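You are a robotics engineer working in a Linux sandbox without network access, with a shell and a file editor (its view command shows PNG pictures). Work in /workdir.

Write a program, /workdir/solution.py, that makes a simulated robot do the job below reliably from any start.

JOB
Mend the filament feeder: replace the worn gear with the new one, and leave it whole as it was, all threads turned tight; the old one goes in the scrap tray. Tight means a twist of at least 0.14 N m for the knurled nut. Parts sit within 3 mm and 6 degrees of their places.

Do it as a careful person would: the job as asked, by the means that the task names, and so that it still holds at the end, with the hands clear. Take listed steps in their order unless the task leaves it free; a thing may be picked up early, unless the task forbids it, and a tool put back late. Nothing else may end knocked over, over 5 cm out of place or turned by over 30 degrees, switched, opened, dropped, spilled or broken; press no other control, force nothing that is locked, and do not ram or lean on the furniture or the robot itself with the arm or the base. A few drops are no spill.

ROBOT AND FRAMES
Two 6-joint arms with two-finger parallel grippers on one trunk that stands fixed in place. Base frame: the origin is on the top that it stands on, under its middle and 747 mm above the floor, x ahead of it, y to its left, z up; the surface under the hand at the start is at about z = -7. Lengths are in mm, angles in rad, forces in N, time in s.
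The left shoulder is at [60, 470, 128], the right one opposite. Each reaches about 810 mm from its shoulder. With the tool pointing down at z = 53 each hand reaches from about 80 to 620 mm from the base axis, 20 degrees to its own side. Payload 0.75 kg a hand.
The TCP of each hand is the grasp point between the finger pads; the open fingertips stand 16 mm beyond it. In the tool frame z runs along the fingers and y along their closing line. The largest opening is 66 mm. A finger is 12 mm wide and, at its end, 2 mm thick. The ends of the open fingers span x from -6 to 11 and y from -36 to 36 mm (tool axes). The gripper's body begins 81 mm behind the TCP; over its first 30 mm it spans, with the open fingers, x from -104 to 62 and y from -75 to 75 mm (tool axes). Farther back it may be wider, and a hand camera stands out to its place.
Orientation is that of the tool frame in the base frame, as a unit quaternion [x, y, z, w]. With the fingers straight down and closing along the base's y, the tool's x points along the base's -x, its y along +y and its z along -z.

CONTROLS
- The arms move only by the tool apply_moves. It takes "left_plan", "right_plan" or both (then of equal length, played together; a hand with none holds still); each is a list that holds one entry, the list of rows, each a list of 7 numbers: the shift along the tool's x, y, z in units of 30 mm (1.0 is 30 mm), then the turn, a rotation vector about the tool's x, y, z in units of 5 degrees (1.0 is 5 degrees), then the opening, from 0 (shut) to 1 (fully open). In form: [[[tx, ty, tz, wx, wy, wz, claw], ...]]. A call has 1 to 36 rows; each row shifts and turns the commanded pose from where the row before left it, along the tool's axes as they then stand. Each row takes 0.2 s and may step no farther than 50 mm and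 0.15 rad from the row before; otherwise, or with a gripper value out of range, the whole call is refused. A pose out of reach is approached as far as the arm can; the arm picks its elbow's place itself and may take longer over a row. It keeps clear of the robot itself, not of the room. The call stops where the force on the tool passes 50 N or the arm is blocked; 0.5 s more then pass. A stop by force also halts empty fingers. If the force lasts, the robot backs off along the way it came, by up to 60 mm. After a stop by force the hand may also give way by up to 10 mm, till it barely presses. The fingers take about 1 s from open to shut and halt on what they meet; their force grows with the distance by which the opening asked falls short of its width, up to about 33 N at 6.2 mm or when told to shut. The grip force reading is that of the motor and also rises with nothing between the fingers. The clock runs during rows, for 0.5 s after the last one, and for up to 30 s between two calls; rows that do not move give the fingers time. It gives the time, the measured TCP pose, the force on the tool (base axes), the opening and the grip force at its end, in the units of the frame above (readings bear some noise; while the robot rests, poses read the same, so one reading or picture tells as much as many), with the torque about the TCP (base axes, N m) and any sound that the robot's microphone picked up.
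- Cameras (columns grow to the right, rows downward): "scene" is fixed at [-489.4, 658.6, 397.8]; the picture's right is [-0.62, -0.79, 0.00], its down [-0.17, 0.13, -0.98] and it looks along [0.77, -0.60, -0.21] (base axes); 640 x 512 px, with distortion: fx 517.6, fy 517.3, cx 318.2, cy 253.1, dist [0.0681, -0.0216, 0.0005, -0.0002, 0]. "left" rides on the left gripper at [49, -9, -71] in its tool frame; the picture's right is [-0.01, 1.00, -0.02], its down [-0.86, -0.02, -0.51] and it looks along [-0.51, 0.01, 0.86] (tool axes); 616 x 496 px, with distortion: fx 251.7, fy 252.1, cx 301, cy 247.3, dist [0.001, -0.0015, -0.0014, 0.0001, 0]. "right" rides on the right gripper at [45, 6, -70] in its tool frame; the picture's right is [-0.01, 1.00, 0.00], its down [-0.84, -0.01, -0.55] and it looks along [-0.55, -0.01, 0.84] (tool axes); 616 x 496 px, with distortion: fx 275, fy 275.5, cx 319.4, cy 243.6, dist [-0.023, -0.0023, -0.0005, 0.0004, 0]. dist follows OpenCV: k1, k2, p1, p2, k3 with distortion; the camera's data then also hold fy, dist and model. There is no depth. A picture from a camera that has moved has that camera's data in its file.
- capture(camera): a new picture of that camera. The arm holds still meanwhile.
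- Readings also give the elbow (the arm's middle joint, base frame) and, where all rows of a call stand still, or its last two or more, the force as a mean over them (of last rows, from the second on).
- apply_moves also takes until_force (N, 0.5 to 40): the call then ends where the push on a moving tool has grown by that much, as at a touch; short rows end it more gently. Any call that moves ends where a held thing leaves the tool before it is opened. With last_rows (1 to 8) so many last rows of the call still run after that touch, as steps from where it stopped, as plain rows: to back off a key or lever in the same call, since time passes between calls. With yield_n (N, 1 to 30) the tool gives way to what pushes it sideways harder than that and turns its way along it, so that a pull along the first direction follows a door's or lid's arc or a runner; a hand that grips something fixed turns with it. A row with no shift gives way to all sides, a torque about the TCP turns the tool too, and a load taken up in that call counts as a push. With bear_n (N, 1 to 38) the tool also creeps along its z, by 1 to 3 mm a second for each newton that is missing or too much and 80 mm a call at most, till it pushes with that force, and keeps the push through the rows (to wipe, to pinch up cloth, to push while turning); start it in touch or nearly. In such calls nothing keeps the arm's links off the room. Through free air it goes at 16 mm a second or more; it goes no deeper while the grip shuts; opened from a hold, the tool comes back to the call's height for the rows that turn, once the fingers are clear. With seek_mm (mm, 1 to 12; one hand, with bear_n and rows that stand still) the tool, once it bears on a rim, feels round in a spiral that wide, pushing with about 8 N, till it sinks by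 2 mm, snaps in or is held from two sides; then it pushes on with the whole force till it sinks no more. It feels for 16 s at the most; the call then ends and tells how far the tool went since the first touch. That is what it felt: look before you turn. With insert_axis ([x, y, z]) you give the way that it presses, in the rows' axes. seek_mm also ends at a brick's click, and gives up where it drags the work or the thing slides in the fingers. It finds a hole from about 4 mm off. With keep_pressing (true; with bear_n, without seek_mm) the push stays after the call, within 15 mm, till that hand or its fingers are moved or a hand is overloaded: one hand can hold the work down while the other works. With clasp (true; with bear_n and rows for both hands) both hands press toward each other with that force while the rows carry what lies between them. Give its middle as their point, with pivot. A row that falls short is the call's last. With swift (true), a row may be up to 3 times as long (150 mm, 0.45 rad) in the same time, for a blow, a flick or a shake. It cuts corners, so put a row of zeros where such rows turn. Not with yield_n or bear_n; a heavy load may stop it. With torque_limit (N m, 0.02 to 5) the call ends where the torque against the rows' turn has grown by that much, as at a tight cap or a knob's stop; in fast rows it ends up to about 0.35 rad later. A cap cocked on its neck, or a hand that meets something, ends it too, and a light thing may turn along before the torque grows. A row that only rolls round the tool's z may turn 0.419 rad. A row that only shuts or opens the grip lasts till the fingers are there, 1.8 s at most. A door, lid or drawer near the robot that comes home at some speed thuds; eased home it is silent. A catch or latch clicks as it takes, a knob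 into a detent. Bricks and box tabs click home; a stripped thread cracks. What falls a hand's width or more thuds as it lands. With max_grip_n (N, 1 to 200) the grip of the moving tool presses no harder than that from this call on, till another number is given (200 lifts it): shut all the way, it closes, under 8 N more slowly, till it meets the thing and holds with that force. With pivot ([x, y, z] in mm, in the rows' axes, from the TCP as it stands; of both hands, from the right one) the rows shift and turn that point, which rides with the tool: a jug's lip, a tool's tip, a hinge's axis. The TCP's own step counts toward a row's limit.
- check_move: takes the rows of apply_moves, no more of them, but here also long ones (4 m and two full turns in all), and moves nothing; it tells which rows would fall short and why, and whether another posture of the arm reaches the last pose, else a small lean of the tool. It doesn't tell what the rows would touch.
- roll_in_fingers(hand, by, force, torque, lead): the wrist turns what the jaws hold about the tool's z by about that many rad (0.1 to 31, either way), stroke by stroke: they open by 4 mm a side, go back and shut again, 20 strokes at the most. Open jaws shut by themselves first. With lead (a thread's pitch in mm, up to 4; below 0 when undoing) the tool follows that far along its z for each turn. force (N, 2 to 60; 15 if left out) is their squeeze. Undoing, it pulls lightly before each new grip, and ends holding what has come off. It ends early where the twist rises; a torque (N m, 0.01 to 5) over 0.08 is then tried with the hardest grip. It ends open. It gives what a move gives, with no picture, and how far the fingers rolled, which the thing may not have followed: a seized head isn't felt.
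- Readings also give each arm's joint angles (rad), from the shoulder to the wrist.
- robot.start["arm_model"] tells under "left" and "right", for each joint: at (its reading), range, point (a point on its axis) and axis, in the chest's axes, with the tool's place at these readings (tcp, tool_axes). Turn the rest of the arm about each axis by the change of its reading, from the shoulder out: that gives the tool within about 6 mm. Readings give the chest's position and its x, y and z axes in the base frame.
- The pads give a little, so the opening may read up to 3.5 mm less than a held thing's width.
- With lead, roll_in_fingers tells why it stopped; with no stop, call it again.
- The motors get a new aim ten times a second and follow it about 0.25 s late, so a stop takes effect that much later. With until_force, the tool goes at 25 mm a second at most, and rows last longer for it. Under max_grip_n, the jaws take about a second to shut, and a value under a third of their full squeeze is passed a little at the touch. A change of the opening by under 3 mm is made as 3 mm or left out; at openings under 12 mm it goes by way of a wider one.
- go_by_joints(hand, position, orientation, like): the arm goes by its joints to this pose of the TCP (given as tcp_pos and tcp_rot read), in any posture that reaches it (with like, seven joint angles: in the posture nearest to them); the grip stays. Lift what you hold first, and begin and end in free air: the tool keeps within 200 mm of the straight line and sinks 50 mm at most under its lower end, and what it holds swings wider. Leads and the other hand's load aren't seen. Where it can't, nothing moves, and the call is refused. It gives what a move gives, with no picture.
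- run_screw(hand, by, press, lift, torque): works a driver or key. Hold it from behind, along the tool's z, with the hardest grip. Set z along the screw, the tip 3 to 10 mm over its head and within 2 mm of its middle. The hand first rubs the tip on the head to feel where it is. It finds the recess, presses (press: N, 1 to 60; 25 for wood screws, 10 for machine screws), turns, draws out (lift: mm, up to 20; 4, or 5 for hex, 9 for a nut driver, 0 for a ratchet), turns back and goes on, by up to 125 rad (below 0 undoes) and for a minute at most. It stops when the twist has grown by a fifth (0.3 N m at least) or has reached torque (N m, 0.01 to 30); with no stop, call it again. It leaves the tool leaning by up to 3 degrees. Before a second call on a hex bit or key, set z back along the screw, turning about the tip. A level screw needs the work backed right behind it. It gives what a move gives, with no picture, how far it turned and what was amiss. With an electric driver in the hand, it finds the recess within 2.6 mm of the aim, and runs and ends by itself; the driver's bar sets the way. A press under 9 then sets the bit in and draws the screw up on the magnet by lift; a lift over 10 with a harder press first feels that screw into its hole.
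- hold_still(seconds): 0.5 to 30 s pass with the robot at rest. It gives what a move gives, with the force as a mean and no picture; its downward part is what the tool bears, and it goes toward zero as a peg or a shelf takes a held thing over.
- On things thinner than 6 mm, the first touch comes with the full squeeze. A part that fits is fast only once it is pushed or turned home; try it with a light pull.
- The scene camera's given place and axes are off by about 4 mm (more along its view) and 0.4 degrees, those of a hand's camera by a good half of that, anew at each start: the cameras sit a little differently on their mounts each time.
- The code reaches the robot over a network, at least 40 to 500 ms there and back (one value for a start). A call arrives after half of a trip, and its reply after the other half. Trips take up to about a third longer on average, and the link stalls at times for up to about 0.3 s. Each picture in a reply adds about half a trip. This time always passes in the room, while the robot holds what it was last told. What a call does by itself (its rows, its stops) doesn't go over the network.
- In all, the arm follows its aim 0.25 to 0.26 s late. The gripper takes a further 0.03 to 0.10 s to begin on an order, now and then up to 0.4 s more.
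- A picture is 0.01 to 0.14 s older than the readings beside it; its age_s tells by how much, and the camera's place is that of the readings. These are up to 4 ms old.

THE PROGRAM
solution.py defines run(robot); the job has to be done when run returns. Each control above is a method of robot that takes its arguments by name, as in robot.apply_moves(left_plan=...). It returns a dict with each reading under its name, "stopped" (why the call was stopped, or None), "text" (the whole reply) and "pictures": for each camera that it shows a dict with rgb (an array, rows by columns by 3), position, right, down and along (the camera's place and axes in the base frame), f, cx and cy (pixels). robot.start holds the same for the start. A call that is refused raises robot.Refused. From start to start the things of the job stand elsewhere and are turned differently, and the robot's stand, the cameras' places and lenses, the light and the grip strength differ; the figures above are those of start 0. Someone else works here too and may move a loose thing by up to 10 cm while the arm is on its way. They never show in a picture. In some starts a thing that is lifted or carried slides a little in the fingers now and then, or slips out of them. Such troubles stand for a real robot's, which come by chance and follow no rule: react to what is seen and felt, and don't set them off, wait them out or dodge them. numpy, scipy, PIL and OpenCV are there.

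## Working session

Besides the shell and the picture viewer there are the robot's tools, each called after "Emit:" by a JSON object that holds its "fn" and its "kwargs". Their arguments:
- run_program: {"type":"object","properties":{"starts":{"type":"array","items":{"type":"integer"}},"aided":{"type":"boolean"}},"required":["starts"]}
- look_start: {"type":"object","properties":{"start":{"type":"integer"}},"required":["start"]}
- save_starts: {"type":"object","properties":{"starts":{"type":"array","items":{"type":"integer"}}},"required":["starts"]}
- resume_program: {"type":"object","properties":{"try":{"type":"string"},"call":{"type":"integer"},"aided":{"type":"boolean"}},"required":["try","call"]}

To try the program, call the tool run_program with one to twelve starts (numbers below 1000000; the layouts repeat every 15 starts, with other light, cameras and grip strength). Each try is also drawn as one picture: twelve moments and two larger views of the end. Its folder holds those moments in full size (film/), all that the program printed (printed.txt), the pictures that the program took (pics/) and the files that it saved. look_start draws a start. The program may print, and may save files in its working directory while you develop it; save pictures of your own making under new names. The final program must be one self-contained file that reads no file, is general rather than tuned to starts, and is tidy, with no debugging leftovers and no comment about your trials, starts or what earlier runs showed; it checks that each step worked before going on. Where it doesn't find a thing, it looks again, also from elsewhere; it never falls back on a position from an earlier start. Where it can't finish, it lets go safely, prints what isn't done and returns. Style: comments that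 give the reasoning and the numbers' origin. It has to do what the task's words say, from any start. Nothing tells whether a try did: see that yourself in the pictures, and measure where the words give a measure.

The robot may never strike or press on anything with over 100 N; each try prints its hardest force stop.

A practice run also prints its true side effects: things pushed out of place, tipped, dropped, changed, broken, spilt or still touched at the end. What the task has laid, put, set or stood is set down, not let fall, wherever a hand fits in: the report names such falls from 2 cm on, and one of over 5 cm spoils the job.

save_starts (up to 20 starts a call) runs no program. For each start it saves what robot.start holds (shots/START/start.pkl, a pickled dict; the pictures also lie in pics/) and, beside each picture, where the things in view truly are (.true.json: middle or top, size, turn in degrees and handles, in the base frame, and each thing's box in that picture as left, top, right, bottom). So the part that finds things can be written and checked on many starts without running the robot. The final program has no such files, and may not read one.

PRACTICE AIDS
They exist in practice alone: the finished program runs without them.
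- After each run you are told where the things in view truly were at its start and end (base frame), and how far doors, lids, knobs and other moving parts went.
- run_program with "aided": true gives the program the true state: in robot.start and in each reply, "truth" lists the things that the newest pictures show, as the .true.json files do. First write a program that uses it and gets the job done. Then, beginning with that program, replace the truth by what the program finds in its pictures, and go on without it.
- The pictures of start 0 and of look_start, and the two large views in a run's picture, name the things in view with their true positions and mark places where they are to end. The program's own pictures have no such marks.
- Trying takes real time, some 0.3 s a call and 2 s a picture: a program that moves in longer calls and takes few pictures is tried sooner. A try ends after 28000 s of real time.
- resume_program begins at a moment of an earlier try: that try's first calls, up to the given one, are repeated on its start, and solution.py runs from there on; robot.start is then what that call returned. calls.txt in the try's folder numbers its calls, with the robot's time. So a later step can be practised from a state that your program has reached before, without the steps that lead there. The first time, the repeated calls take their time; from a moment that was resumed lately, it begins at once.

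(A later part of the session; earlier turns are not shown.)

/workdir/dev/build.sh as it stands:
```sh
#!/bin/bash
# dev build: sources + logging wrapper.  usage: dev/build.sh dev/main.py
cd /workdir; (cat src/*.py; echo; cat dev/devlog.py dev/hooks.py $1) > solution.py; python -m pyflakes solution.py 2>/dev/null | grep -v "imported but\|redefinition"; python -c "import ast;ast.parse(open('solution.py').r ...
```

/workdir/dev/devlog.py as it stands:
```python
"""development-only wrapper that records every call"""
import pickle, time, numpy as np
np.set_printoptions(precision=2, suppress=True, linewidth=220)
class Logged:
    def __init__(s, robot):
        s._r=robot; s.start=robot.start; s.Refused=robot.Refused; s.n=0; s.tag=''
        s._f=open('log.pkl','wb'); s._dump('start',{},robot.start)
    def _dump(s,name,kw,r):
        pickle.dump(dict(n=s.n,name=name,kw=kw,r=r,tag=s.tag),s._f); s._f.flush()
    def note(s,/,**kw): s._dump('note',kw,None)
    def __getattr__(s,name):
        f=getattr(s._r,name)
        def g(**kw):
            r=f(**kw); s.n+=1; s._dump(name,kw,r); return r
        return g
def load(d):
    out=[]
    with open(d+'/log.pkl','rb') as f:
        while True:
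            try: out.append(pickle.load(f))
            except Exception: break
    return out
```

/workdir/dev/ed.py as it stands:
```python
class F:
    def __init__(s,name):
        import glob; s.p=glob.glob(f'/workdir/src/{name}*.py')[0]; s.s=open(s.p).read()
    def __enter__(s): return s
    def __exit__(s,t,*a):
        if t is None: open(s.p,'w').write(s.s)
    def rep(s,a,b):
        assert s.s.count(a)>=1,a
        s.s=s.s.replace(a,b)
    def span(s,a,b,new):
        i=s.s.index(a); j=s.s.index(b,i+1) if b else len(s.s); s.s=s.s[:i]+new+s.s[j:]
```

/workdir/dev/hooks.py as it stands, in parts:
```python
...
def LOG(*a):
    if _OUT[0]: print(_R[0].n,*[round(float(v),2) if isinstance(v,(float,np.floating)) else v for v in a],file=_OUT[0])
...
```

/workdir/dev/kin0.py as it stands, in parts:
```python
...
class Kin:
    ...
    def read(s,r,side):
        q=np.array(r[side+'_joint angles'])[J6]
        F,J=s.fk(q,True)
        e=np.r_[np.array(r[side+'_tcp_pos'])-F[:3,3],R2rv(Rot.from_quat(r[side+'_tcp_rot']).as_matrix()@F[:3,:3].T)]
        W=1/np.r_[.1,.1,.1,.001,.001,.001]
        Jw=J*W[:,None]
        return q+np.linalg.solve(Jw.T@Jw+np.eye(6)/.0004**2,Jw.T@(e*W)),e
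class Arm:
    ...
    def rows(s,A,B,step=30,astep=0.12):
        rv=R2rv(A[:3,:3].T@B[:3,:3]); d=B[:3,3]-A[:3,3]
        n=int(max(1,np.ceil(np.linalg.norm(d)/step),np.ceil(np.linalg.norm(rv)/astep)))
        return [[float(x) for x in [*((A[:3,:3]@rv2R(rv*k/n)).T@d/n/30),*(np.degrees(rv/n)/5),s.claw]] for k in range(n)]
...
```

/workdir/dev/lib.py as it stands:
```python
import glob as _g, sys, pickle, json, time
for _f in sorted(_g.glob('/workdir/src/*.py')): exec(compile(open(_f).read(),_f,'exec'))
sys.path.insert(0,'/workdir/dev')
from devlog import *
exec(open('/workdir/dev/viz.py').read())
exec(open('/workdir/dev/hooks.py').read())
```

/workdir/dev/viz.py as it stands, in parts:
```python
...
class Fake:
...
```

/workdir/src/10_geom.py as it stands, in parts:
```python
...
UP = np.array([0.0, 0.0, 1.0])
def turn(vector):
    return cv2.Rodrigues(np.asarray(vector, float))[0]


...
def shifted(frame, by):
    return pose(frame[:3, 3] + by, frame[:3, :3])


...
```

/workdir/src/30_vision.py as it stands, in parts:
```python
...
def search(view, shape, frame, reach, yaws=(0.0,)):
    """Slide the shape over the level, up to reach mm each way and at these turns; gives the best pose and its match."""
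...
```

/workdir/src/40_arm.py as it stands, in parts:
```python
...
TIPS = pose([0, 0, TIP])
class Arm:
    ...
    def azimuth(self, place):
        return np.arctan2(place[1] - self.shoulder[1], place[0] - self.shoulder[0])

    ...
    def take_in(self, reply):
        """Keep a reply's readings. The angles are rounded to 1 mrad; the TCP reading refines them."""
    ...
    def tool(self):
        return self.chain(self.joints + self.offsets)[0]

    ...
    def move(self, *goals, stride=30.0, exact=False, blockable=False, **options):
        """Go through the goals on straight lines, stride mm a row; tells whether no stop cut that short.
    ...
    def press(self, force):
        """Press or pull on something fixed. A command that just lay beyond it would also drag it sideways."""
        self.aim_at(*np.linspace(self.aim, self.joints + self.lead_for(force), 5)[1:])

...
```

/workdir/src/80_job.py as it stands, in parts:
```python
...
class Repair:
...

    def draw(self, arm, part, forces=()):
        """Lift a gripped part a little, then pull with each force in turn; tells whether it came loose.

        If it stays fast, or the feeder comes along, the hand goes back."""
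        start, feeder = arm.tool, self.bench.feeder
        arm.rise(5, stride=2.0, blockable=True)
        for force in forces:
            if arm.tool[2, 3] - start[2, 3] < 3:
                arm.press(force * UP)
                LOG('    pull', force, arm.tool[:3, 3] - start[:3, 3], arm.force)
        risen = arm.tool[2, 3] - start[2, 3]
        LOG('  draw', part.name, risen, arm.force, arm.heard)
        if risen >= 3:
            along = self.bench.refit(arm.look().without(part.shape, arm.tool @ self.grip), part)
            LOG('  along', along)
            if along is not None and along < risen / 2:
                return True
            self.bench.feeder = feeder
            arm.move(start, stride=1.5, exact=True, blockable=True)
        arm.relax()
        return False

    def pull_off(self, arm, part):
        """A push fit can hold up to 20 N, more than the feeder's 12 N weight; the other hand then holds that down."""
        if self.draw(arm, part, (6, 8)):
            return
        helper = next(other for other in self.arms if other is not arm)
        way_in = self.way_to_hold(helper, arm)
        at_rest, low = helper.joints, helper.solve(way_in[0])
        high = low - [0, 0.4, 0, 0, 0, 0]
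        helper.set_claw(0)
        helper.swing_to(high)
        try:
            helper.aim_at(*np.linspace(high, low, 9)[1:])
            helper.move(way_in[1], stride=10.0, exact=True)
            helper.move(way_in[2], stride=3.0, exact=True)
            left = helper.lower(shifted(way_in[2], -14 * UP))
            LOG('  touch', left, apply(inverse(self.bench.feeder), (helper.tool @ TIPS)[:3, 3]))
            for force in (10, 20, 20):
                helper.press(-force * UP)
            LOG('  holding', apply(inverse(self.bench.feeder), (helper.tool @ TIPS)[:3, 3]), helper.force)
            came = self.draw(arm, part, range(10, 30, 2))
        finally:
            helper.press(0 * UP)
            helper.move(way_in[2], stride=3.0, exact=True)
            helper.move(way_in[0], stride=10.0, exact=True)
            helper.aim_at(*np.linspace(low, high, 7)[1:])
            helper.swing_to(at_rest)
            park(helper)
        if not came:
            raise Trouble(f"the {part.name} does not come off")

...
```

Emit:
{"fn": "run_program", "kwargs": {"starts": [1,2,3,4,5,12,13,14], "aided": true}}

```text
start 1: the program crashed; ended at 280 s after 151 calls; force stops 0; side effects: ex nut1 is still touched; ex nut1 was turned back after it was tightened; picture: runs/022_start1/film.png
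truly, at the start (base frame, mm): feeder body middle [138.0, 52.0, 40.0], turned 109.0 degrees; idler bearing middle [144.0, 34.0, 51.0], turned 109.0 degrees; new gear middle [249.0, -97.0, 6.0], turned -110.0 degrees; feeder cover middle [138.0, 52.0, 71.0], turned 109.0 degrees; knurled nut middle [150.0, 16.0, 82.0], turned 109.0 degrees; knurled nut middle [126.0, 88.0, 82.0], turned -62.0 degrees; feed knob middle [137.0, 54.0, 85.0], turned 109.0 degrees; worn gear middle [137.0, 54.0, 55.0], turned 109.0 degrees; scrap tray top [22.0, 236.0, -4.0], turned 122.0 degrees; parts tray middle [242.0, -154.0, -3.0], turned 144.0 degrees; scrap tray middle [22.0, 236.0, 2.0], turned 122.0 degrees
truly, at the end (base frame, mm): feeder body middle [138.0, 57.0, 40.0], turned 107.0 degrees; idler bearing middle [143.0, 40.0, 51.0], turned 107.0 degrees; new gear middle [249.0, -97.0, 6.0], turned -110.0 degrees; feeder cover middle [138.0, 57.0, 71.0], turned 107.0 degrees; knurled nut middle [149.0, 21.0, 82.0], turned 107.0 degrees; knurled nut middle [127.0, 93.0, 85.0], turned 47.0 degrees; feed knob middle [265.0, 129.0, -1.0], turned 138.0 degrees; worn gear middle [137.0, 59.0, 55.0], turned 107.0 degrees; scrap tray top [22.0, 236.0, -4.0], turned 122.0 degrees; scrap tray middle [22.0, 236.0, 2.0], turned 122.0 degrees; parts tray middle [242.0, -154.0, -3.0], turned 144.0 degrees; leaflet middle [-157.0, -117.0, 124.0], turned 129.0 degrees
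Traceback (most recent call last):
  File "solution.py", line 1454, in run
    steps[0][1]()
    ~~~~~~~~~~~^^
  File "solution.py", line 1098, in <lambda>
    yield f"undo the {nut.name}", lambda nut=nut: self.carry(nut, ASIDE)
                                                  ~~~~~~~~~~^^^^^^^^^^^^
  File "solution.py", line 1147, in carry
    if not self.take(part, start):
           ~~~~~~~~~^^^^^^^^^^^^^
  File "solution.py", line 1204, in take
    self.unscrew(arm, part)
    ~~~~~~~~~~~~^^^^^^^^^^^
  File "solution.py", line 1416, in unscrew
    if (height is None or height > 2.7) and self.draw(arm, nut, 7):
                                            ~~~~~~~~~^^^^^^^^^^^^^
  File "solution.py", line 1244, in draw
    for force in forces:
                 ^^^^^^
TypeError: 'int' object is not iterable

start 2: the program crashed; ended at 357 s after 166 calls; force stops 0; side effects: ex nut1 is still touched; ex nut1 was turned back after it was tightened; picture: runs/022_start2/film.png
truly, at the start (base frame, mm): feeder body middle [309.0, -21.0, 39.0], turned -59.0 degrees; idler bearing middle [300.0, -5.0, 50.0], turned -59.0 degrees; new gear middle [195.0, 129.0, 5.0], turned 31.0 degrees; feeder cover middle [309.0, -21.0, 70.0], turned -59.0 degrees; knurled nut middle [290.0, 11.0, 81.0], turned 74.0 degrees; knurled nut middle [329.0, -53.0, 80.0], turned -59.0 degrees; feed knob middle [310.0, -22.0, 84.0], turned -59.0 degrees; worn gear middle [310.0, -22.0, 54.0], turned -59.0 degrees; scrap tray top [165.0, -194.0, -5.0], turned -61.0 degrees; parts tray middle [235.0, 178.0, -4.0], turned -68.0 degrees; leaflet middle [534.0, 76.0, 124.0], turned -87.0 degrees; scrap tray middle [165.0, -194.0, 1.0], turned -61.0 degrees; clicker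 case middle [231.0, -470.0, 1.0], turned -3.0 degrees; toy crab middle [372.0, -492.0, 3.0], turned 38.0 degrees
truly, at the end (base frame, mm): feeder body middle [306.0, -26.0, 39.0], turned -60.0 degrees; idler bearing middle [297.0, -10.0, 50.0], turned -60.0 degrees; new gear middle [195.0, 129.0, 5.0], turned 31.0 degrees; feeder cover middle [306.0, -26.0, 70.0], turned -60.0 degrees; knurled nut middle [287.0, 6.0, 81.0], turned 73.0 degrees; knurled nut middle [325.0, -59.0, 85.0], turned -9.0 degrees; feed knob middle [323.0, -169.0, -2.0], turned -91.0 degrees; worn gear middle [307.0, -28.0, 54.0], turned -60.0 degrees; scrap tray top [165.0, -194.0, -5.0], turned -61.0 degrees; scrap tray middle [165.0, -194.0, 1.0], turned -61.0 degrees; leaflet middle [534.0, 76.0, 124.0], turned -87.0 degrees; parts tray middle [235.0, 178.0, -4.0], turned -68.0 degrees; clicker case middle [231.0, -470.0, 1.0], turned -3.0 degrees; toy crab middle [372.0, -492.0, 3.0], turned 38.0 degrees
Traceback (most recent call last):
  File "solution.py", line 1454, in run
    steps[0][1]()
    ~~~~~~~~~~~^^
  File "solution.py", line 1098, in <lambda>
    yield f"undo the {nut.name}", lambda nut=nut: self.carry(nut, ASIDE)
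                                                  ~~~~~~~~~~^^^^^^^^^^^^
  File "solution.py", line 1147, in carry
    if not self.take(part, start):
           ~~~~~~~~~^^^^^^^^^^^^^
  File "solution.py", line 1204, in take
    self.unscrew(arm, part)
    ~~~~~~~~~~~~^^^^^^^^^^^
  File "solution.py", line 1416, in unscrew
    if (height is None or height > 2.7) and self.draw(arm, nut, 7):
                                            ~~~~~~~~~^^^^^^^^^^^^^
  File "solution.py", line 1244, in draw
    for force in forces:
                 ^^^^^^
TypeError: 'int' object is not iterable

start 3: the program crashed; ended at 278 s after 142 calls; force stops 0; side effects: ex nut1 is still touched; ex nut1 was turned back after it was tightened; picture: runs/022_start3/film.png
truly, at the start (base frame, mm): feeder body middle [169.0, 3.0, 42.0], turned -19.0 degrees; idler bearing middle [152.0, 9.0, 54.0], turned -19.0 degrees; new gear middle [200.0, 222.0, 8.0], turned -145.0 degrees; feeder cover middle [169.0, 3.0, 74.0], turned -19.0 degrees; knurled nut middle [133.0, 15.0, 84.0], turned -19.0 degrees; knurled nut middle [205.0, -9.0, 85.0], turned 153.0 degrees; feed knob middle [171.0, 3.0, 88.0], turned -19.0 degrees; worn gear middle [171.0, 3.0, 58.0], turned -19.0 degrees; scrap tray top [219.0, -164.0, -1.0], turned -101.0 degrees; scrap tray middle [219.0, -164.0, 5.0], turned -101.0 degrees; leaflet middle [523.0, 63.0, 127.0], turned -75.0 degrees; parts tray middle [259.0, 258.0, -1.0], turned -89.0 degrees; toy crab middle [425.0, -395.0, 6.0], turned 42.0 degrees
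truly, at the end (base frame, mm): feeder body middle [169.0, 7.0, 43.0], turned -18.0 degrees; idler bearing middle [151.0, 13.0, 54.0], turned -18.0 degrees; new gear middle [200.0, 222.0, 8.0], turned -145.0 degrees; feeder cover middle [169.0, 7.0, 74.0], turned -18.0 degrees; knurled nut middle [133.0, 19.0, 84.0], turned -18.0 degrees; knurled nut middle [204.0, -4.0, 87.0], turned 5.0 degrees; feed knob middle [258.0, 122.0, 1.0], turned -15.0 degrees; worn gear middle [171.0, 7.0, 58.0], turned -18.0 degrees; scrap tray top [219.0, -164.0, -1.0], turned -101.0 degrees; scrap tray middle [219.0, -164.0, 5.0], turned -101.0 degrees; parts tray middle [259.0, 258.0, -1.0], turned -89.0 degrees; clicker case middle [292.0, -438.0, 5.0], turned -29.0 degrees; leaflet middle [523.0, 63.0, 127.0], turned -75.0 degrees; toy crab middle [425.0, -395.0, 6.0], turned 42.0 degrees
Traceback (most recent call last):
  File "solution.py", line 1454, in run
    steps[0][1]()
    ~~~~~~~~~~~^^
  File "solution.py", line 1098, in <lambda>
    yield f"undo the {nut.name}", lambda nut=nut: self.carry(nut, ASIDE)
                                                  ~~~~~~~~~~^^^^^^^^^^^^
  File "solution.py", line 1147, in carry
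    if not self.take(part, start):
           ~~~~~~~~~^^^^^^^^^^^^^
  File "solution.py", line 1204, in take
    self.unscrew(arm, part)
    ~~~~~~~~~~~~^^^^^^^^^^^
  File "solution.py", line 1416, in unscrew
    if (height is None or height > 2.7) and self.draw(arm, nut, 7):
                                            ~~~~~~~~~^^^^^^^^^^^^^
  File "solution.py", line 1244, in draw
    for force in forces:
                 ^^^^^^
TypeError: 'int' object is not iterable

start 4: the program crashed; ended at 256 s after 134 calls; force stops 0; side effects: ex nut1 is still touched; ex nut1 was turned back after it was tightened; picture: runs/022_start4/film.png
truly, at the start (base frame, mm): feeder body middle [151.0, 99.0, 38.0], turned 81.0 degrees; idler bearing middle [148.0, 82.0, 49.0], turned 81.0 degrees; new gear middle [95.0, -96.0, 5.0], turned -50.0 degrees; feeder cover middle [151.0, 99.0, 69.0], turned 81.0 degrees; knurled nut middle [145.0, 63.0, 79.0], turned 81.0 degrees; knurled nut middle [156.0, 135.0, 79.0], turned -17.0 degrees; feed knob middle [151.0, 101.0, 82.0], turned 81.0 degrees; worn gear middle [151.0, 101.0, 53.0], turned 81.0 degrees; clicker case middle [169.0, 601.0, 3.0], turned 176.0 degrees; scrap tray middle [35.0, 276.0, 1.0], turned 98.0 degrees
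truly, at the end (base frame, mm): feeder body middle [150.0, 105.0, 38.0], turned 81.0 degrees; idler bearing middle [147.0, 87.0, 49.0], turned 81.0 degrees; new gear middle [95.0, -96.0, 5.0], turned -50.0 degrees; feeder cover middle [150.0, 105.0, 69.0], turned 81.0 degrees; knurled nut middle [144.0, 69.0, 79.0], turned 82.0 degrees; knurled nut middle [155.0, 141.0, 83.0], turned 100.0 degrees; feed knob middle [291.0, 148.0, -1.0], turned 105.0 degrees; worn gear middle [150.0, 107.0, 53.0], turned 81.0 degrees; scrap tray top [35.0, 276.0, -4.0], turned 98.0 degrees; scrap tray middle [35.0, 276.0, 1.0], turned 98.0 degrees; parts tray middle [36.0, -137.0, -3.0], turned 92.0 degrees; leaflet middle [-204.0, 42.0, 124.0], turned 92.0 degrees
Traceback (most recent call last):
  File "solution.py", line 1454, in run
    steps[0][1]()
    ~~~~~~~~~~~^^
  File "solution.py", line 1098, in <lambda>
    yield f"undo the {nut.name}", lambda nut=nut: self.carry(nut, ASIDE)
                                                  ~~~~~~~~~~^^^^^^^^^^^^
  File "solution.py", line 1147, in carry
    if not self.take(part, start):
           ~~~~~~~~~^^^^^^^^^^^^^
  File "solution.py", line 1204, in take
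    self.unscrew(arm, part)
    ~~~~~~~~~~~~^^^^^^^^^^^
  File "solution.py", line 1416, in unscrew
    if (height is None or height > 2.7) and self.draw(arm, nut, 7):
                                            ~~~~~~~~~^^^^^^^^^^^^^
  File "solution.py", line 1244, in draw
    for force in forces:
                 ^^^^^^
TypeError: 'int' object is not iterable

start 5: the program crashed; ended at 275 s after 140 calls; force stops 0; side effects: ex nut1 is still touched; ex nut1 was turned back after it was tightened; picture: runs/022_start5/film.png
truly, at the start (base frame, mm): feeder body middle [124.0, -91.0, 46.0], turned 64.0 degrees; idler bearing middle [116.0, -107.0, 58.0], turned 64.0 degrees; feeder cover middle [124.0, -91.0, 77.0], turned 64.0 degrees; knurled nut middle [107.0, -124.0, 88.0], turned 173.0 degrees; knurled nut middle [140.0, -57.0, 87.0], turned 64.0 degrees; feed knob middle [125.0, -89.0, 91.0], turned 64.0 degrees; worn gear middle [125.0, -89.0, 61.0], turned 64.0 degrees; scrap tray top [231.0, 27.0, 3.0], turned 49.0 degrees; toy crab middle [326.0, 383.0, 11.0], turned 172.0 degrees; clicker case middle [417.0, 273.0, 9.0], turned 109.0 degrees
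truly, at the end (base frame, mm): feeder body middle [124.0, -95.0, 47.0], turned 65.0 degrees; idler bearing middle [116.0, -112.0, 58.0], turned 65.0 degrees; new gear middle [11.0, -158.0, 12.0], turned 90.0 degrees; feeder cover middle [123.0, -96.0, 78.0], turned 65.0 degrees; knurled nut middle [107.0, -130.0, 89.0], turned 174.0 degrees; knurled nut middle [139.0, -62.0, 92.0], turned 162.0 degrees; feed knob middle [273.0, -116.0, 6.0], turned 46.0 degrees; worn gear middle [124.0, -94.0, 62.0], turned 65.0 degrees; scrap tray top [231.0, 27.0, 3.0], turned 49.0 degrees; scrap tray middle [231.0, 27.0, 9.0], turned 49.0 degrees; parts tray middle [-68.0, -170.0, 3.0], turned 56.0 degrees; toy crab middle [326.0, 383.0, 11.0], turned 172.0 degrees; clicker case middle [417.0, 273.0, 9.0], turned 109.0 degrees; leaflet middle [-224.0, 33.0, 131.0], turned 57.0 degrees
Traceback (most recent call last):
  File "solution.py", line 1454, in run
    steps[0][1]()
    ~~~~~~~~~~~^^
  File "solution.py", line 1098, in <lambda>
    yield f"undo the {nut.name}", lambda nut=nut: self.carry(nut, ASIDE)
                                                  ~~~~~~~~~~^^^^^^^^^^^^
  File "solution.py", line 1147, in carry
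    if not self.take(part, start):
           ~~~~~~~~~^^^^^^^^^^^^^
  File "solution.py", line 1204, in take
    self.unscrew(arm, part)
    ~~~~~~~~~~~~^^^^^^^^^^^
  File "solution.py", line 1416, in unscrew
    if (height is None or height > 2.7) and self.draw(arm, nut, 7):
                                            ~~~~~~~~~^^^^^^^^^^^^^
  File "solution.py", line 1244, in draw
    for force in forces:
                 ^^^^^^
TypeError: 'int' object is not iterable

start 12: the program crashed; ended at 332 s after 146 calls; force stops 0; side effects: ex nut1 is still touched; picture: runs/022_start12/film.png
truly, at the start (base frame, mm): feeder body middle [321.0, -99.0, 44.0], turned -107.0 degrees; idler bearing middle [326.0, -83.0, 54.0], turned -107.0 degrees; new gear middle [260.0, 85.0, 12.0], turned -135.0 degrees; feeder cover middle [321.0, -99.0, 73.0], turned -107.0 degrees; knurled nut middle [331.0, -65.0, 84.0], turned 114.0 degrees; knurled nut middle [311.0, -133.0, 83.0], turned -111.0 degrees; feed knob middle [320.0, -101.0, 86.0], turned -107.0 degrees; worn gear middle [320.0, -101.0, 58.0], turned -107.0 degrees; scrap tray top [194.0, -228.0, 2.0], turned -85.0 degrees; parts tray middle [283.0, 127.0, 4.0], turned -78.0 degrees; scrap tray middle [194.0, -228.0, 8.0], turned -85.0 degrees; leaflet middle [581.0, -192.0, 131.0], turned -91.0 degrees; toy crab middle [339.0, -551.0, 10.0], turned 6.0 degrees; clicker case middle [201.0, -587.0, 9.0], turned 15.0 degrees
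truly, at the end (base frame, mm): feeder body middle [318.0, -102.0, 44.0], turned -109.0 degrees; idler bearing middle [324.0, -85.0, 54.0], turned -109.0 degrees; new gear middle [260.0, 85.0, 12.0], turned -135.0 degrees; feeder cover middle [318.0, -102.0, 73.0], turned -109.0 degrees; knurled nut middle [330.0, -68.0, 84.0], turned 112.0 degrees; knurled nut middle [307.0, -135.0, 86.0], turned 46.0 degrees; feed knob middle [384.0, -238.0, 5.0], turned -138.0 degrees; worn gear middle [318.0, -103.0, 58.0], turned -109.0 degrees; scrap tray top [194.0, -228.0, 2.0], turned -85.0 degrees; scrap tray middle [194.0, -228.0, 8.0], turned -85.0 degrees; leaflet middle [581.0, -192.0, 131.0], turned -91.0 degrees; parts tray middle [283.0, 127.0, 4.0], turned -78.0 degrees; toy crab middle [339.0, -551.0, 10.0], turned 6.0 degrees
Traceback (most recent call last):
  File "solution.py", line 1454, in run
    steps[0][1]()
    ~~~~~~~~~~~^^
  File "solution.py", line 1098, in <lambda>
    yield f"undo the {nut.name}", lambda nut=nut: self.carry(nut, ASIDE)
                                                  ~~~~~~~~~~^^^^^^^^^^^^
  File "solution.py", line 1147, in carry
    if not self.take(part, start):
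           ~~~~~~~~~^^^^^^^^^^^^^
  File "solution.py", line 1204, in take
    self.unscrew(arm, part)
    ~~~~~~~~~~~~^^^^^^^^^^^
  File "solution.py", line 1416, in unscrew
    if (height is None or height > 2.7) and self.draw(arm, nut, 7):
                                            ~~~~~~~~~^^^^^^^^^^^^^
  File "solution.py", line 1244, in draw
    for force in forces:
                 ^^^^^^
TypeError: 'int' object is not iterable

start 13: the program crashed; ended at 248 s after 143 calls; force stops 0; side effects: ex nut1 is still touched; ex nut1 was turned back after it was tightened; picture: runs/022_start13/film.png
truly, at the start (base frame, mm): feeder body middle [145.0, -88.0, 43.0], turned 73.0 degrees; idler bearing middle [140.0, -106.0, 54.0], turned 73.0 degrees; feeder cover middle [145.0, -88.0, 74.0], turned 73.0 degrees; knurled nut middle [134.0, -124.0, 84.0], turned 73.0 degrees; knurled nut middle [156.0, -53.0, 84.0], turned 73.0 degrees; feed knob middle [146.0, -86.0, 88.0], turned 73.0 degrees; worn gear middle [146.0, -86.0, 58.0], turned 73.0 degrees; scrap tray top [236.0, 91.0, 0.0], turned 17.0 degrees; scrap tray middle [236.0, 91.0, 6.0], turned 17.0 degrees; clicker case middle [413.0, 305.0, 7.0], turned 151.0 degrees; parts tray middle [-32.0, -190.0, 1.0], turned 53.0 degrees
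truly, at the end (base frame, mm): feeder body middle [144.0, -91.0, 43.0], turned 73.0 degrees; idler bearing middle [139.0, -108.0, 54.0], turned 73.0 degrees; new gear middle [13.0, -190.0, 10.0], turned 46.0 degrees; feeder cover middle [144.0, -91.0, 74.0], turned 73.0 degrees; knurled nut middle [134.0, -126.0, 84.0], turned 74.0 degrees; knurled nut middle [155.0, -55.0, 88.0], turned 176.0 degrees; feed knob middle [284.0, -138.0, 2.0], turned 61.0 degrees; worn gear middle [145.0, -89.0, 58.0], turned 73.0 degrees; scrap tray top [236.0, 91.0, 0.0], turned 17.0 degrees; scrap tray middle [236.0, 91.0, 6.0], turned 17.0 degrees; parts tray middle [-32.0, -190.0, 1.0], turned 53.0 degrees; clicker case middle [413.0, 305.0, 7.0], turned 151.0 degrees; leaflet middle [-127.0, 170.0, 128.0], turned 45.0 degrees
Traceback (most recent call last):
  File "solution.py", line 1454, in run
    steps[0][1]()
    ~~~~~~~~~~~^^
  File "solution.py", line 1098, in <lambda>
    yield f"undo the {nut.name}", lambda nut=nut: self.carry(nut, ASIDE)
                                                  ~~~~~~~~~~^^^^^^^^^^^^
  File "solution.py", line 1147, in carry
    if not self.take(part, start):
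           ~~~~~~~~~^^^^^^^^^^^^^
  File "solution.py", line 1204, in take
    self.unscrew(arm, part)
    ~~~~~~~~~~~~^^^^^^^^^^^
  File "solution.py", line 1416, in unscrew
    if (height is None or height > 2.7) and self.draw(arm, nut, 7):
                                            ~~~~~~~~~^^^^^^^^^^^^^
  File "solution.py", line 1244, in draw
    for force in forces:
                 ^^^^^^
TypeError: 'int' object is not iterable

start 14: the program crashed; ended at 282 s after 165 calls; force stops 0; side effects: ex nut1 is still touched; ex nut1 was turned back after it was tightened; picture: runs/022_start14/film.png
truly, at the start (base frame, mm): feeder body middle [130.0, 58.0, 44.0], turned 78.0 degrees; new gear middle [157.0, -90.0, 13.0], turned -98.0 degrees; feeder cover middle [130.0, 58.0, 74.0], turned 78.0 degrees; knurled nut middle [122.0, 23.0, 84.0], turned -127.0 degrees; knurled nut middle [137.0, 92.0, 84.0], turned -19.0 degrees; feed knob middle [130.0, 60.0, 87.0], turned 78.0 degrees; worn gear middle [130.0, 60.0, 59.0], turned 78.0 degrees; scrap tray top [197.0, 280.0, 3.0], turned 94.0 degrees; clicker case middle [325.0, 522.0, 10.0], turned -172.0 degrees; scrap tray middle [197.0, 280.0, 9.0], turned 94.0 degrees
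truly, at the end (base frame, mm): feeder body middle [128.0, 63.0, 44.0], turned 81.0 degrees; new gear middle [157.0, -90.0, 13.0], turned -98.0 degrees; feeder cover middle [127.0, 63.0, 74.0], turned 81.0 degrees; knurled nut middle [122.0, 28.0, 84.0], turned -124.0 degrees; knurled nut middle [133.0, 98.0, 87.0], turned 94.0 degrees; feed knob middle [263.0, 127.0, 6.0], turned 95.0 degrees; worn gear middle [128.0, 65.0, 59.0], turned 81.0 degrees; scrap tray top [197.0, 280.0, 3.0], turned 94.0 degrees; scrap tray middle [197.0, 280.0, 9.0], turned 94.0 degrees; parts tray middle [105.0, -137.0, 4.0], turned 81.0 degrees; leaflet middle [-165.0, 107.0, 132.0], turned 88.0 degrees
Traceback (most recent call last):
  File "solution.py", line 1454, in run
    steps[0][1]()
    ~~~~~~~~~~~^^
  File "solution.py", line 1098, in <lambda>
    yield f"undo the {nut.name}", lambda nut=nut: self.carry(nut, ASIDE)
                                                  ~~~~~~~~~~^^^^^^^^^^^^
  File "solution.py", line 1147, in carry
    if not self.take(part, start):
           ~~~~~~~~~^^^^^^^^^^^^^
  File "solution.py", line 1204, in take
    self.unscrew(arm, part)
    ~~~~~~~~~~~~^^^^^^^^^^^
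  File "solution.py", line 1416, in unscrew
    if (height is None or height > 2.7) and self.draw(arm, nut, 7):
                                            ~~~~~~~~~^^^^^^^^^^^^^
  File "solution.py", line 1244, in draw
    for force in forces:
                 ^^^^^^
TypeError: 'int' object is not iterable
```

```bash
cd /workdir && sed -i 's/self.draw(arm, nut, 7)/self.draw(arm, nut)/' src/80_job.py && cat >> dev/hooks.py <<'E'
def guarded(f):
    def g(robot):
        try: f(robot)
        except Exception: LOG('CRASH',traceback.format_exc()); print('CRASH')
    return g
E
sed -i 's|cat dev/devlog.py dev/hooks.py $1)|cat dev/devlog.py dev/hooks.py $1; echo; echo "run=guarded(run)")|' dev/build.sh
grep -h "pull \|touch\|holding\|draw knob\|along" runs/022_start{5,14,2}/out.txt | cut -c1-100 | head -50; cat > /tmp/d.py <<'E'
exec(open('/workdir/dev/lib.py').read())
for run,side in (('022_start4','left'),('022_start13','right')):
    L=load('runs/'+run); a=Arm(Fake(L[0]['r']),side); last=None
    for e in L[-34:]:
        if e['name']=='apply_moves':
            a.take_in(e['r']); rows=np.array(e['kw'][side+'_plan'][0]); p=(a.tool@TIPS)[:3,3]; R=turn([0,0,a.azimuth(p)])
            what='roll%+.0f'%(rows[:,5].sum()*5) if abs(rows[:,5].sum())>8 else 'claw' if not rows[:,:6].any() else 'm'
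            if last is not None: print(what,'shut' if rows[0,6]==0 else '',((p-last)@R).round(1),end='; ')
            last=p
    print('\n')
E
python /tmp/d.py; grep "refit" runs/022_start4/out.txt | tail -5
```

```text
52     pull 6 [-0.1  -3.2   0.39] [ -0.3  -0.7 -13. ]
53     pull 8 [-0.16 -3.47  0.38] [ -0.7  -1.3 -14.4]
53   draw knob 0.38 [ -0.7  -1.3 -14.4] 
60   touch 5.57 [32.51 18.52 52.65]
63   holding [32.33 18.5  52.38] [  0.3 -11.4  29.6]
64   draw knob 4.72 [ 0.1 -0.1 -4.3] pop
65   along -0.49
62     pull 6 [-2.12  2.94  0.62] [  0.6  -5.8 -11.3]
63     pull 8 [-2.12  3.09  0.58] [  1.2  -0.9 -12.7]
63   draw knob 0.58 [  1.2  -0.9 -12.7] 
70   touch 6.19 [-32.51  18.87  50.72]
73   holding [-35.1   17.98  50.69] [ 1.1 10.4 30.3]
75     pull 10 [-0.02 -1.43 11.44] [ 1.4 -3.7 -1.5]
75   draw knob 11.44 [ 1.4 -3.7 -1.5] pop
76   along -0.18
56     pull 6 [-1.69 -3.62  0.01] [ 0.   1.4 -8.9]
57     pull 8 [-1.69 -3.62  0.01] [ 1.2  3.7 -9.3]
57   draw knob 0.01 [ 1.2  3.7 -9.3] 
64   touch 8.05 [-33.65  18.45  55.63]
67   holding [-37.17  20.56  55.33] [-0.1  0.8 33.8]
69     pull 10 [ 0.4  -0.07  7.09] [ 4.5  7.7 -2.8]
69   draw knob 7.09 [ 4.5  7.7 -2.8] pop
70   along -0.41
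claw  [-0.  -0.1 -0. ]; m  [0. 0. 0.]; roll+309  [ 0.4 -0.4  0. ]; m  [-1.1  0.3 -0. ]; m  [0. 0. 0.]; claw shut [0.  0.1 0. ]; roll-309 shut [-0.1  0.1  0.7]; claw  [ 0. -0.  0.]; m  [0. 0. 0.]; roll+309  [ 0.  -0.4 -0. ]; m  [ 0.4 -0.1 -0. ]; m  [0. 0. 0.]; claw shut [ 0.2  0.3 -0. ]; roll-310 shut [-0.1 -0.2  0.6]; claw  [ 0.5  0.1 -0.1]; m  [0. 0. 0.]; roll+310  [-0.3  0.3 -0. ]; m  [-0.9 -0.5 -0.1]; m  [0. 0. 0.]; claw shut [0.4 0.3 0. ]; roll-309 shut [-0.3 -0.2  1. ]; claw  [-0. -0. -0.]; m  [0. 0. 0.]; roll+310  [-0.7  0.5 -0.3]; m  [-0.  -0.1  0. ]; m  [-0.1  0.5 -0.1]; claw shut [ 0.2 -0.5  0.1]; roll-309 shut [0.3 0.3 0.3]; m shut [-1.8 -0.3  0.2]; 

m  [1.1 1.  0.3]; m  [-0.1 -0.  -0. ]; claw shut [ 0.  -0.1  0. ]; roll-309 shut [-0.1  1.3  0.7]; claw  [ 0.6 -0.3  0. ]; m  [-0.  -0.2 -0.1]; roll+309  [-0.2 -0.  -0.1]; m  [0.3 0.8 0.1]; m  [-1.5 -0.6  0. ]; m  [ 0.9 -0.2 -0.1]; m  [ 0.6  0.3 -0.1]; m  [ 0.  -0.   0.1]; claw shut [0.2 0.2 0. ]; roll-309 shut [ 0.1 -0.6  0.4]; claw  [ 0.8 -0.1  0.1]; m  [-0.1 -0.   0.2]; roll+309  [ 0.5 -0.7  0.1]; m  [-0.9  1.4 -0.1]; m  [-1.  -0.5  0. ]; m  [0. 0. 0.]; claw shut [-0.4 -0.1 -0. ]; roll-309 shut [-0.1  0.6  0.3]; claw  [-0.1 -0.3 -0. ]; m  [0. 0. 0.]; roll+309  [-0.2 -1.1  0. ]; m  [1.  1.3 0.1]; m  [0. 0. 0.]; claw shut [0. 0. 0.]; roll-309 shut [ 0.  -0.3  0.1]; m shut [-0.7 -0.2  0.3]; 

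96   refit 0.69 [146.79 100.88 -10.4 ] 81.13
105   refit 0.69 [146.76 101.22 -10.62] 81.46
113   refit 0.69 [146.58 101.23 -10.52] 81.32
121   refit 0.69 [146.47 101.09 -10.45] 81.37
129   refit 0.69 [146.47 101.86 -10.42] 81.4
```

```bash
cd /workdir && python - <<'E'
exec(open('dev/ed.py').read())
with F('80') as f:
    f.span("    def draw(","        risen = arm.tool",'''    def draw(self, arm, part, forces=(4, 6)):
        """Pull on a gripped part with each force in turn; tells whether it came loose.

        If it stays fast, or the feeder comes along, the hand goes back."""
        start, feeder = arm.tool, self.bench.feeder
        for force in forces:
            arm.press(force * UP)
            LOG('    pull', force, arm.tool[:3, 3] - start[:3, 3], arm.force)
            if 1.2 < arm.tool[2, 3] - start[2, 3] < 4:
                arm.move(shifted(start, 5.5 * UP), stride=1.5, exact=True, blockable=True)
            if arm.tool[2, 3] - start[2, 3] >= 3:
                break
''')
    f.rep("self.draw(arm, part, (6, 8))","self.draw(arm, part, (4, 6, 8, 9))")
E
dev/build.sh; cat > dev/sum.py <<'E'
# one-line summary of aided runs
import sys,re; sys.path.insert(0,'/workdir/dev')
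from devlog import *
for d in sys.argv[1:]:
    o=open(d+'/out.txt').read(); ck=re.findall(r'CHECKPOINT (\d+)',o)
    print('==',d.split('/')[-1],'left',ck[-1] if ck else None,'carries',o.count('=== carry'),'holds',o.count('holding'),'touches',len(re.findall(r'touch -?[\d.]+ \[.*\] \[',o)),'seeks',o.count('sought'),open(d+'/printed.txt').read()[:150].strip())
    for l in o.split('\n'):
        if re.search('SLIP|CRASH|TROUBLE|FAILED|HUNT|Error|thud|crack',l): print('   ',l[:170])
E
```

```text
(no output)
```

Emit:
{"fn": "run_program", "kwargs": {"starts": [1,2,5,12], "aided": true}}

```text
start 1: the program ran to its end; ended at 660 s after 339 calls; force stops 0; side effects: none; picture: runs/023_start1/film.png
truly, at the start (base frame, mm): feeder body middle [138.0, 52.0, 40.0], turned 109.0 degrees; idler bearing middle [144.0, 34.0, 51.0], turned 109.0 degrees; new gear middle [249.0, -97.0, 6.0], turned -110.0 degrees; feeder cover middle [138.0, 52.0, 71.0], turned 109.0 degrees; knurled nut middle [150.0, 16.0, 82.0], turned 109.0 degrees; knurled nut middle [126.0, 88.0, 82.0], turned -62.0 degrees; feed knob middle [137.0, 54.0, 85.0], turned 109.0 degrees; worn gear middle [137.0, 54.0, 55.0], turned 109.0 degrees; scrap tray top [22.0, 236.0, -4.0], turned 122.0 degrees; parts tray middle [242.0, -154.0, -3.0], turned 144.0 degrees; scrap tray middle [22.0, 236.0, 2.0], turned 122.0 degrees
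truly, at the end (base frame, mm): feeder body middle [138.0, 53.0, 40.0], turned 109.0 degrees; idler bearing middle [144.0, 35.0, 51.0], turned 109.0 degrees; new gear middle [249.0, -97.0, 6.0], turned -110.0 degrees; feeder cover middle [42.0, 113.0, -4.0], turned 91.0 degrees; knurled nut middle [285.0, 58.0, -2.0], turned 3.0 degrees; knurled nut middle [225.0, 172.0, -2.0], turned -131.0 degrees; feed knob middle [269.0, 123.0, -1.0], turned 133.0 degrees; worn gear middle [137.0, 55.0, 55.0], turned 109.0 degrees; scrap tray top [22.0, 236.0, -4.0], turned 122.0 degrees; parts tray middle [242.0, -154.0, -3.0], turned 144.0 degrees; scrap tray middle [22.0, 236.0, 2.0], turned 122.0 degrees
Stopped: the cover is nowhere to be seen. Not done: lift the cover off; put the worn gear in the scrap tray; fit the new gear; put the cover back; put the first nut back; tighten the first nut; put the second nut back; tighten the second nut; press the knob back on.

start 2: the program ran to its end; ended at 1388 s after 678 calls; force stops 0; side effects: the hand isn't clear of ex cover; picture: runs/023_start2/film.png
truly, at the start (base frame, mm): feeder body middle [309.0, -21.0, 39.0], turned -59.0 degrees; idler bearing middle [300.0, -5.0, 50.0], turned -59.0 degrees; new gear middle [195.0, 129.0, 5.0], turned 31.0 degrees; feeder cover middle [309.0, -21.0, 70.0], turned -59.0 degrees; knurled nut middle [290.0, 11.0, 81.0], turned 74.0 degrees; knurled nut middle [329.0, -53.0, 80.0], turned -59.0 degrees; feed knob middle [310.0, -22.0, 84.0], turned -59.0 degrees; worn gear middle [310.0, -22.0, 54.0], turned -59.0 degrees; scrap tray top [165.0, -194.0, -5.0], turned -61.0 degrees; parts tray middle [235.0, 178.0, -4.0], turned -68.0 degrees; leaflet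 middle [534.0, 76.0, 124.0], turned -87.0 degrees; scrap tray middle [165.0, -194.0, 1.0], turned -61.0 degrees; clicker case middle [231.0, -470.0, 1.0], turned -3.0 degrees; toy crab middle [372.0, -492.0, 3.0], turned 38.0 degrees
truly, at the end (base frame, mm): feeder body middle [308.0, -19.0, 39.0], turned -60.0 degrees; idler bearing middle [299.0, -4.0, 50.0], turned -60.0 degrees; new gear middle [309.0, -21.0, 54.0], turned 9.0 degrees; feeder cover middle [309.0, -19.0, 70.0], turned -60.0 degrees; knurled nut middle [290.0, 13.0, 84.0], turned -110.0 degrees; knurled nut middle [327.0, -52.0, 80.0], turned -132.0 degrees; feed knob middle [329.0, -173.0, -2.0], turned -90.0 degrees; worn gear middle [167.0, -192.0, 5.0], turned -108.0 degrees; scrap tray top [165.0, -194.0, -5.0], turned -61.0 degrees; parts tray middle [235.0, 178.0, -4.0], turned -68.0 degrees; leaflet middle [534.0, 76.0, 124.0], turned -87.0 degrees; scrap tray middle [165.0, -194.0, 1.0], turned -61.0 degrees; clicker case middle [231.0, -470.0, 1.0], turned -3.0 degrees; toy crab middle [372.0, -492.0, 3.0], turned 38.0 degrees
CRASH

start 5: the program ran to its end; ended at 1321 s after 719 calls; force stops 0; side effects: none; picture: runs/023_start5/film.png
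truly, at the start (base frame, mm): feeder body middle [124.0, -91.0, 46.0], turned 64.0 degrees; idler bearing middle [116.0, -107.0, 58.0], turned 64.0 degrees; feeder cover middle [124.0, -91.0, 77.0], turned 64.0 degrees; knurled nut middle [107.0, -124.0, 88.0], turned 173.0 degrees; knurled nut middle [140.0, -57.0, 87.0], turned 64.0 degrees; feed knob middle [125.0, -89.0, 91.0], turned 64.0 degrees; worn gear middle [125.0, -89.0, 61.0], turned 64.0 degrees; scrap tray top [231.0, 27.0, 3.0], turned 49.0 degrees; toy crab middle [326.0, 383.0, 11.0], turned 172.0 degrees; clicker case middle [417.0, 273.0, 9.0], turned 109.0 degrees
truly, at the end (base frame, mm): feeder body middle [128.0, -86.0, 46.0], turned 71.0 degrees; idler bearing middle [122.0, -104.0, 58.0], turned 71.0 degrees; new gear middle [128.0, -85.0, 61.0], turned 107.0 degrees; feeder cover middle [128.0, -86.0, 77.0], turned 71.0 degrees; knurled nut middle [116.0, -122.0, 87.0], turned 130.0 degrees; knurled nut middle [140.0, -51.0, 87.0], turned -74.0 degrees; feed knob middle [129.0, -85.0, 91.0], turned 71.0 degrees; worn gear middle [232.0, 30.0, 12.0], turned 64.0 degrees; scrap tray top [231.0, 27.0, 3.0], turned 49.0 degrees; toy crab middle [326.0, 383.0, 11.0], turned 172.0 degrees; clicker case middle [417.0, 273.0, 9.0], turned 109.0 degrees

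start 12: the program ran to its end; ended at 1552 s after 761 calls; force stops 0; side effects: none; picture: runs/023_start12/film.png
truly, at the start (base frame, mm): feeder body middle [321.0, -99.0, 44.0], turned -107.0 degrees; idler bearing middle [326.0, -83.0, 54.0], turned -107.0 degrees; new gear middle [260.0, 85.0, 12.0], turned -135.0 degrees; feeder cover middle [321.0, -99.0, 73.0], turned -107.0 degrees; knurled nut middle [331.0, -65.0, 84.0], turned 114.0 degrees; knurled nut middle [311.0, -133.0, 83.0], turned -111.0 degrees; feed knob middle [320.0, -101.0, 86.0], turned -107.0 degrees; worn gear middle [320.0, -101.0, 58.0], turned -107.0 degrees; scrap tray top [194.0, -228.0, 2.0], turned -85.0 degrees; parts tray middle [283.0, 127.0, 4.0], turned -78.0 degrees; scrap tray middle [194.0, -228.0, 8.0], turned -85.0 degrees; leaflet middle [581.0, -192.0, 131.0], turned -91.0 degrees; toy crab middle [339.0, -551.0, 10.0], turned 6.0 degrees; clicker case middle [201.0, -587.0, 9.0], turned 15.0 degrees
truly, at the end (base frame, mm): feeder body middle [319.0, -103.0, 44.0], turned -123.0 degrees; idler bearing middle [329.0, -89.0, 54.0], turned -123.0 degrees; new gear middle [319.0, -105.0, 58.0], turned -151.0 degrees; feeder cover middle [319.0, -103.0, 73.0], turned -123.0 degrees; knurled nut middle [339.0, -74.0, 83.0], turned 108.0 degrees; knurled nut middle [300.0, -133.0, 83.0], turned -156.0 degrees; feed knob middle [318.0, -105.0, 86.0], turned -123.0 degrees; worn gear middle [194.0, -224.0, 12.0], turned -116.0 degrees; scrap tray top [194.0, -228.0, 2.0], turned -85.0 degrees; toy crab middle [339.0, -551.0, 10.0], turned 6.0 degrees; scrap tray middle [194.0, -228.0, 8.0], turned -85.0 degrees; clicker case middle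 [201.0, -587.0, 9.0], turned 15.0 degrees; parts tray middle [283.0, 127.0, 4.0], turned -78.0 degrees; leaflet middle [581.0, -192.0, 131.0], turned -91.0 degrees
```

```bash
cd /workdir; python dev/sum.py runs/023*; echo; sed -n '/carry cover aside/,$p' runs/023_start1/out.txt | grep "locate\|set down\|plan" | cut -c1-120; echo; tail -62 runs/023_start2/out.txt | grep -v 'in hand 0\|~~~\|^    [a-z]' | cut -c1-150; grep -h "tighten" runs/023*/out.txt
```

```text
== 023_start1 left 9 carries 5 holds 1 touches 0 seeks 0 Stopped: the cover is nowhere to be seen. Not done: lift the cover off; put the worn gear in the scrap tray; fit the new gear; put the cover back; put
    338 TROUBLE Traceback (most recent call last):
== 023_start12 left 0 carries 10 holds 1 touches 5 seeks 0 
== 023_start2 left 2 carries 10 holds 1 touches 4 seeks 0 CRASH
    678 CRASH Traceback (most recent call last):
== 023_start5 left 0 carries 10 holds 1 touches 5 seeks 2 

295   plan 2.04 left 0.0 180 165 [-85. 115. -12.] t 518.9
323   set down 126.06 [ 44.05  81.44 114.41] [ 0.3 -8.1  1.1]
326   locate cover 8 0.2 0.21 [ 37.54  78.47 113.98] [-6.5  -2.97 -0.42]
326   plan 5.08 left 0.13 0 180 [-85.   115.   -11.32] t 566.2
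329   locate cover 12 0.2 0.19 [ 44.03  93.09 114.58] [-0.01 11.65  0.18]
332   locate cover 130 0.33 0.22 [115.2  -42.75 114.75] [  71.15 -124.19    0.35]
335   locate cover 130 0.3 0.35 [172.26 204.54 114.46] [128.21 123.11   0.06]
338   locate cover 130 0.42 0.23 [-36.19 -28.55 114.25] [ -80.24 -109.98   -0.16]

560   refit 0.63 [311.95 -24.01 -13.41] -60.13
560   on peg first nut 0.68 [-0.21 -0.14  1.87]
567   grip first nut True 20.5 [-0.36  0.   20.16]
568   stroke 1.87 True 2.69 0.04
572   refit 0.65 [312.3  -24.63 -13.28] -60.33
572   on peg first nut 0.67 [-0.26 -0.08  1.21]
576   grip first nut True 20.5 [ 0.35  0.   19.82]
577   stroke 1.21 True 2.69 0.09
581   refit 0.64 [312.21 -24.8  -13.42] -60.41
581   on peg first nut 0.66 [-0.15 -0.1   0.66]
585   grip first nut True 20.5 [-0.18  0.   19.97]
586     ! right stopped in row 3 (right hand): the torque grew by the amount asked; the commanded pose is now the measured one {}
586   stroke 0.66 False -2.02 -0.28
590   refit 0.63 [312.01 -24.8  -13.44] -60.24
590   on peg first nut 0.74 [-0.29 -0.27  0.8 ]
599   grip first nut True 19.8 [-0.39  0.   19.53]
607   tighten 0.8 -0.91 [0.33 0.32 0.24 0.31 0.27 0.41 0.33 0.28]
610   refit 0.67 [312.21 -24.44 -13.22] -60.4
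610   on peg first nut 0.73 [-0.17 -0.17  0.5 ]
610 CHECKPOINT 3
610 === carry second nut on the feeder
610   plan 0.15 left 0.0 210 0 [293.76   8.04  69.34] t 933.5
615   locate second nut 12 0.55 0.69 [166.26  10.75 -12.7 ] [ 0.18 -0.06  0.1 ]
617   locate second nut 12 0.47 0.69 [166.3   10.78 -11.88] [0.04 0.03 0.83]
617   lowered 0.41
622   grip second nut True 19.8 [ 0.52  0.   20.21]
626   in hand second nut 0.73 [ 1.04 -0.02 20.62]
626   refit 0.71 [312.73 -24.05 -12.56] -60.49
636   touch -3.21 [ 1.01  0.7  -5.04] [-2.2  2.9 -4.3]
640     pull 4 [ 0.7  -0.74  1.96] [ 0.   0.9 -5.7]
642     pull 6 [0.27 0.06 2.54] [-1.3  3.8 -8.3]
643   draw second nut 2.79 [-1.3  2.3 -9.6] 
648   refit 0.62 [311.34 -22.05 -12.53] -60.75
648   on peg second nut 0.68 [-0.54 -0.43  4.26]
648 CHECKPOINT 2
653   refit 0.72 [311.03 -21.95 -12.36] -60.74
653   on peg second nut 0.72 [-0.45 -0.01  4.1 ]
663   grip second nut True 19.4 [-0.78  0.   22.24]
664   stroke 4.1 True 2.69 0.01
668   refit 0.69 [311.19 -21.81 -12.27] -60.61
668   on peg second nut 0.74 [-0.44 -0.05  3.47]
678   grip second nut False 0.0 [-2.13  0.   27.73]
678 CRASH Traceback (most recent call last):
  File "solution.py", line 1513, in g
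         ~^^^^^^^
  File "solution.py", line 1456, in run
  File "solution.py", line 1105, in <lambda>
  File "solution.py", line 1428, in screw_down
  File "solution.py", line 1410, in regrip_nut
<run_path>.Slip

562   tighten -0.22 -0.8 [0.17 0.29 0.22 0.29 0.23 0.36 0.29 0.22 0.38 0.27 0.48 0.33 0.28]
728   tighten -0.09 -0.56 [0.27 0.29 0.21 0.27 0.31 0.2  0.32 0.28 0.18 0.33 0.25 0.39 0.29 0.21 0.39 0.25 0.42 0.32 0.24 0.41 0.36 0.27 0.27 0.46 0.36 0.34]
607   tighten 0.8 -0.91 [0.33 0.32 0.24 0.31 0.27 0.41 0.33 0.28]
    yield f"tighten the {nut.name}", lambda nut=nut: self.screw_down(nut)
539   tighten 0.12 -0.89 [0.16 0.28 0.2  0.34 0.27 0.42 0.33 0.29]
680   tighten -0.44 -0.49 [0.2  0.19 0.06 0.17 0.24 0.25 0.27 0.36 0.2  0.32 0.2  0.33 0.33 0.25 0.34 0.3  0.27 0.38 0.3  0.27 0.46 0.41 0.33]
```

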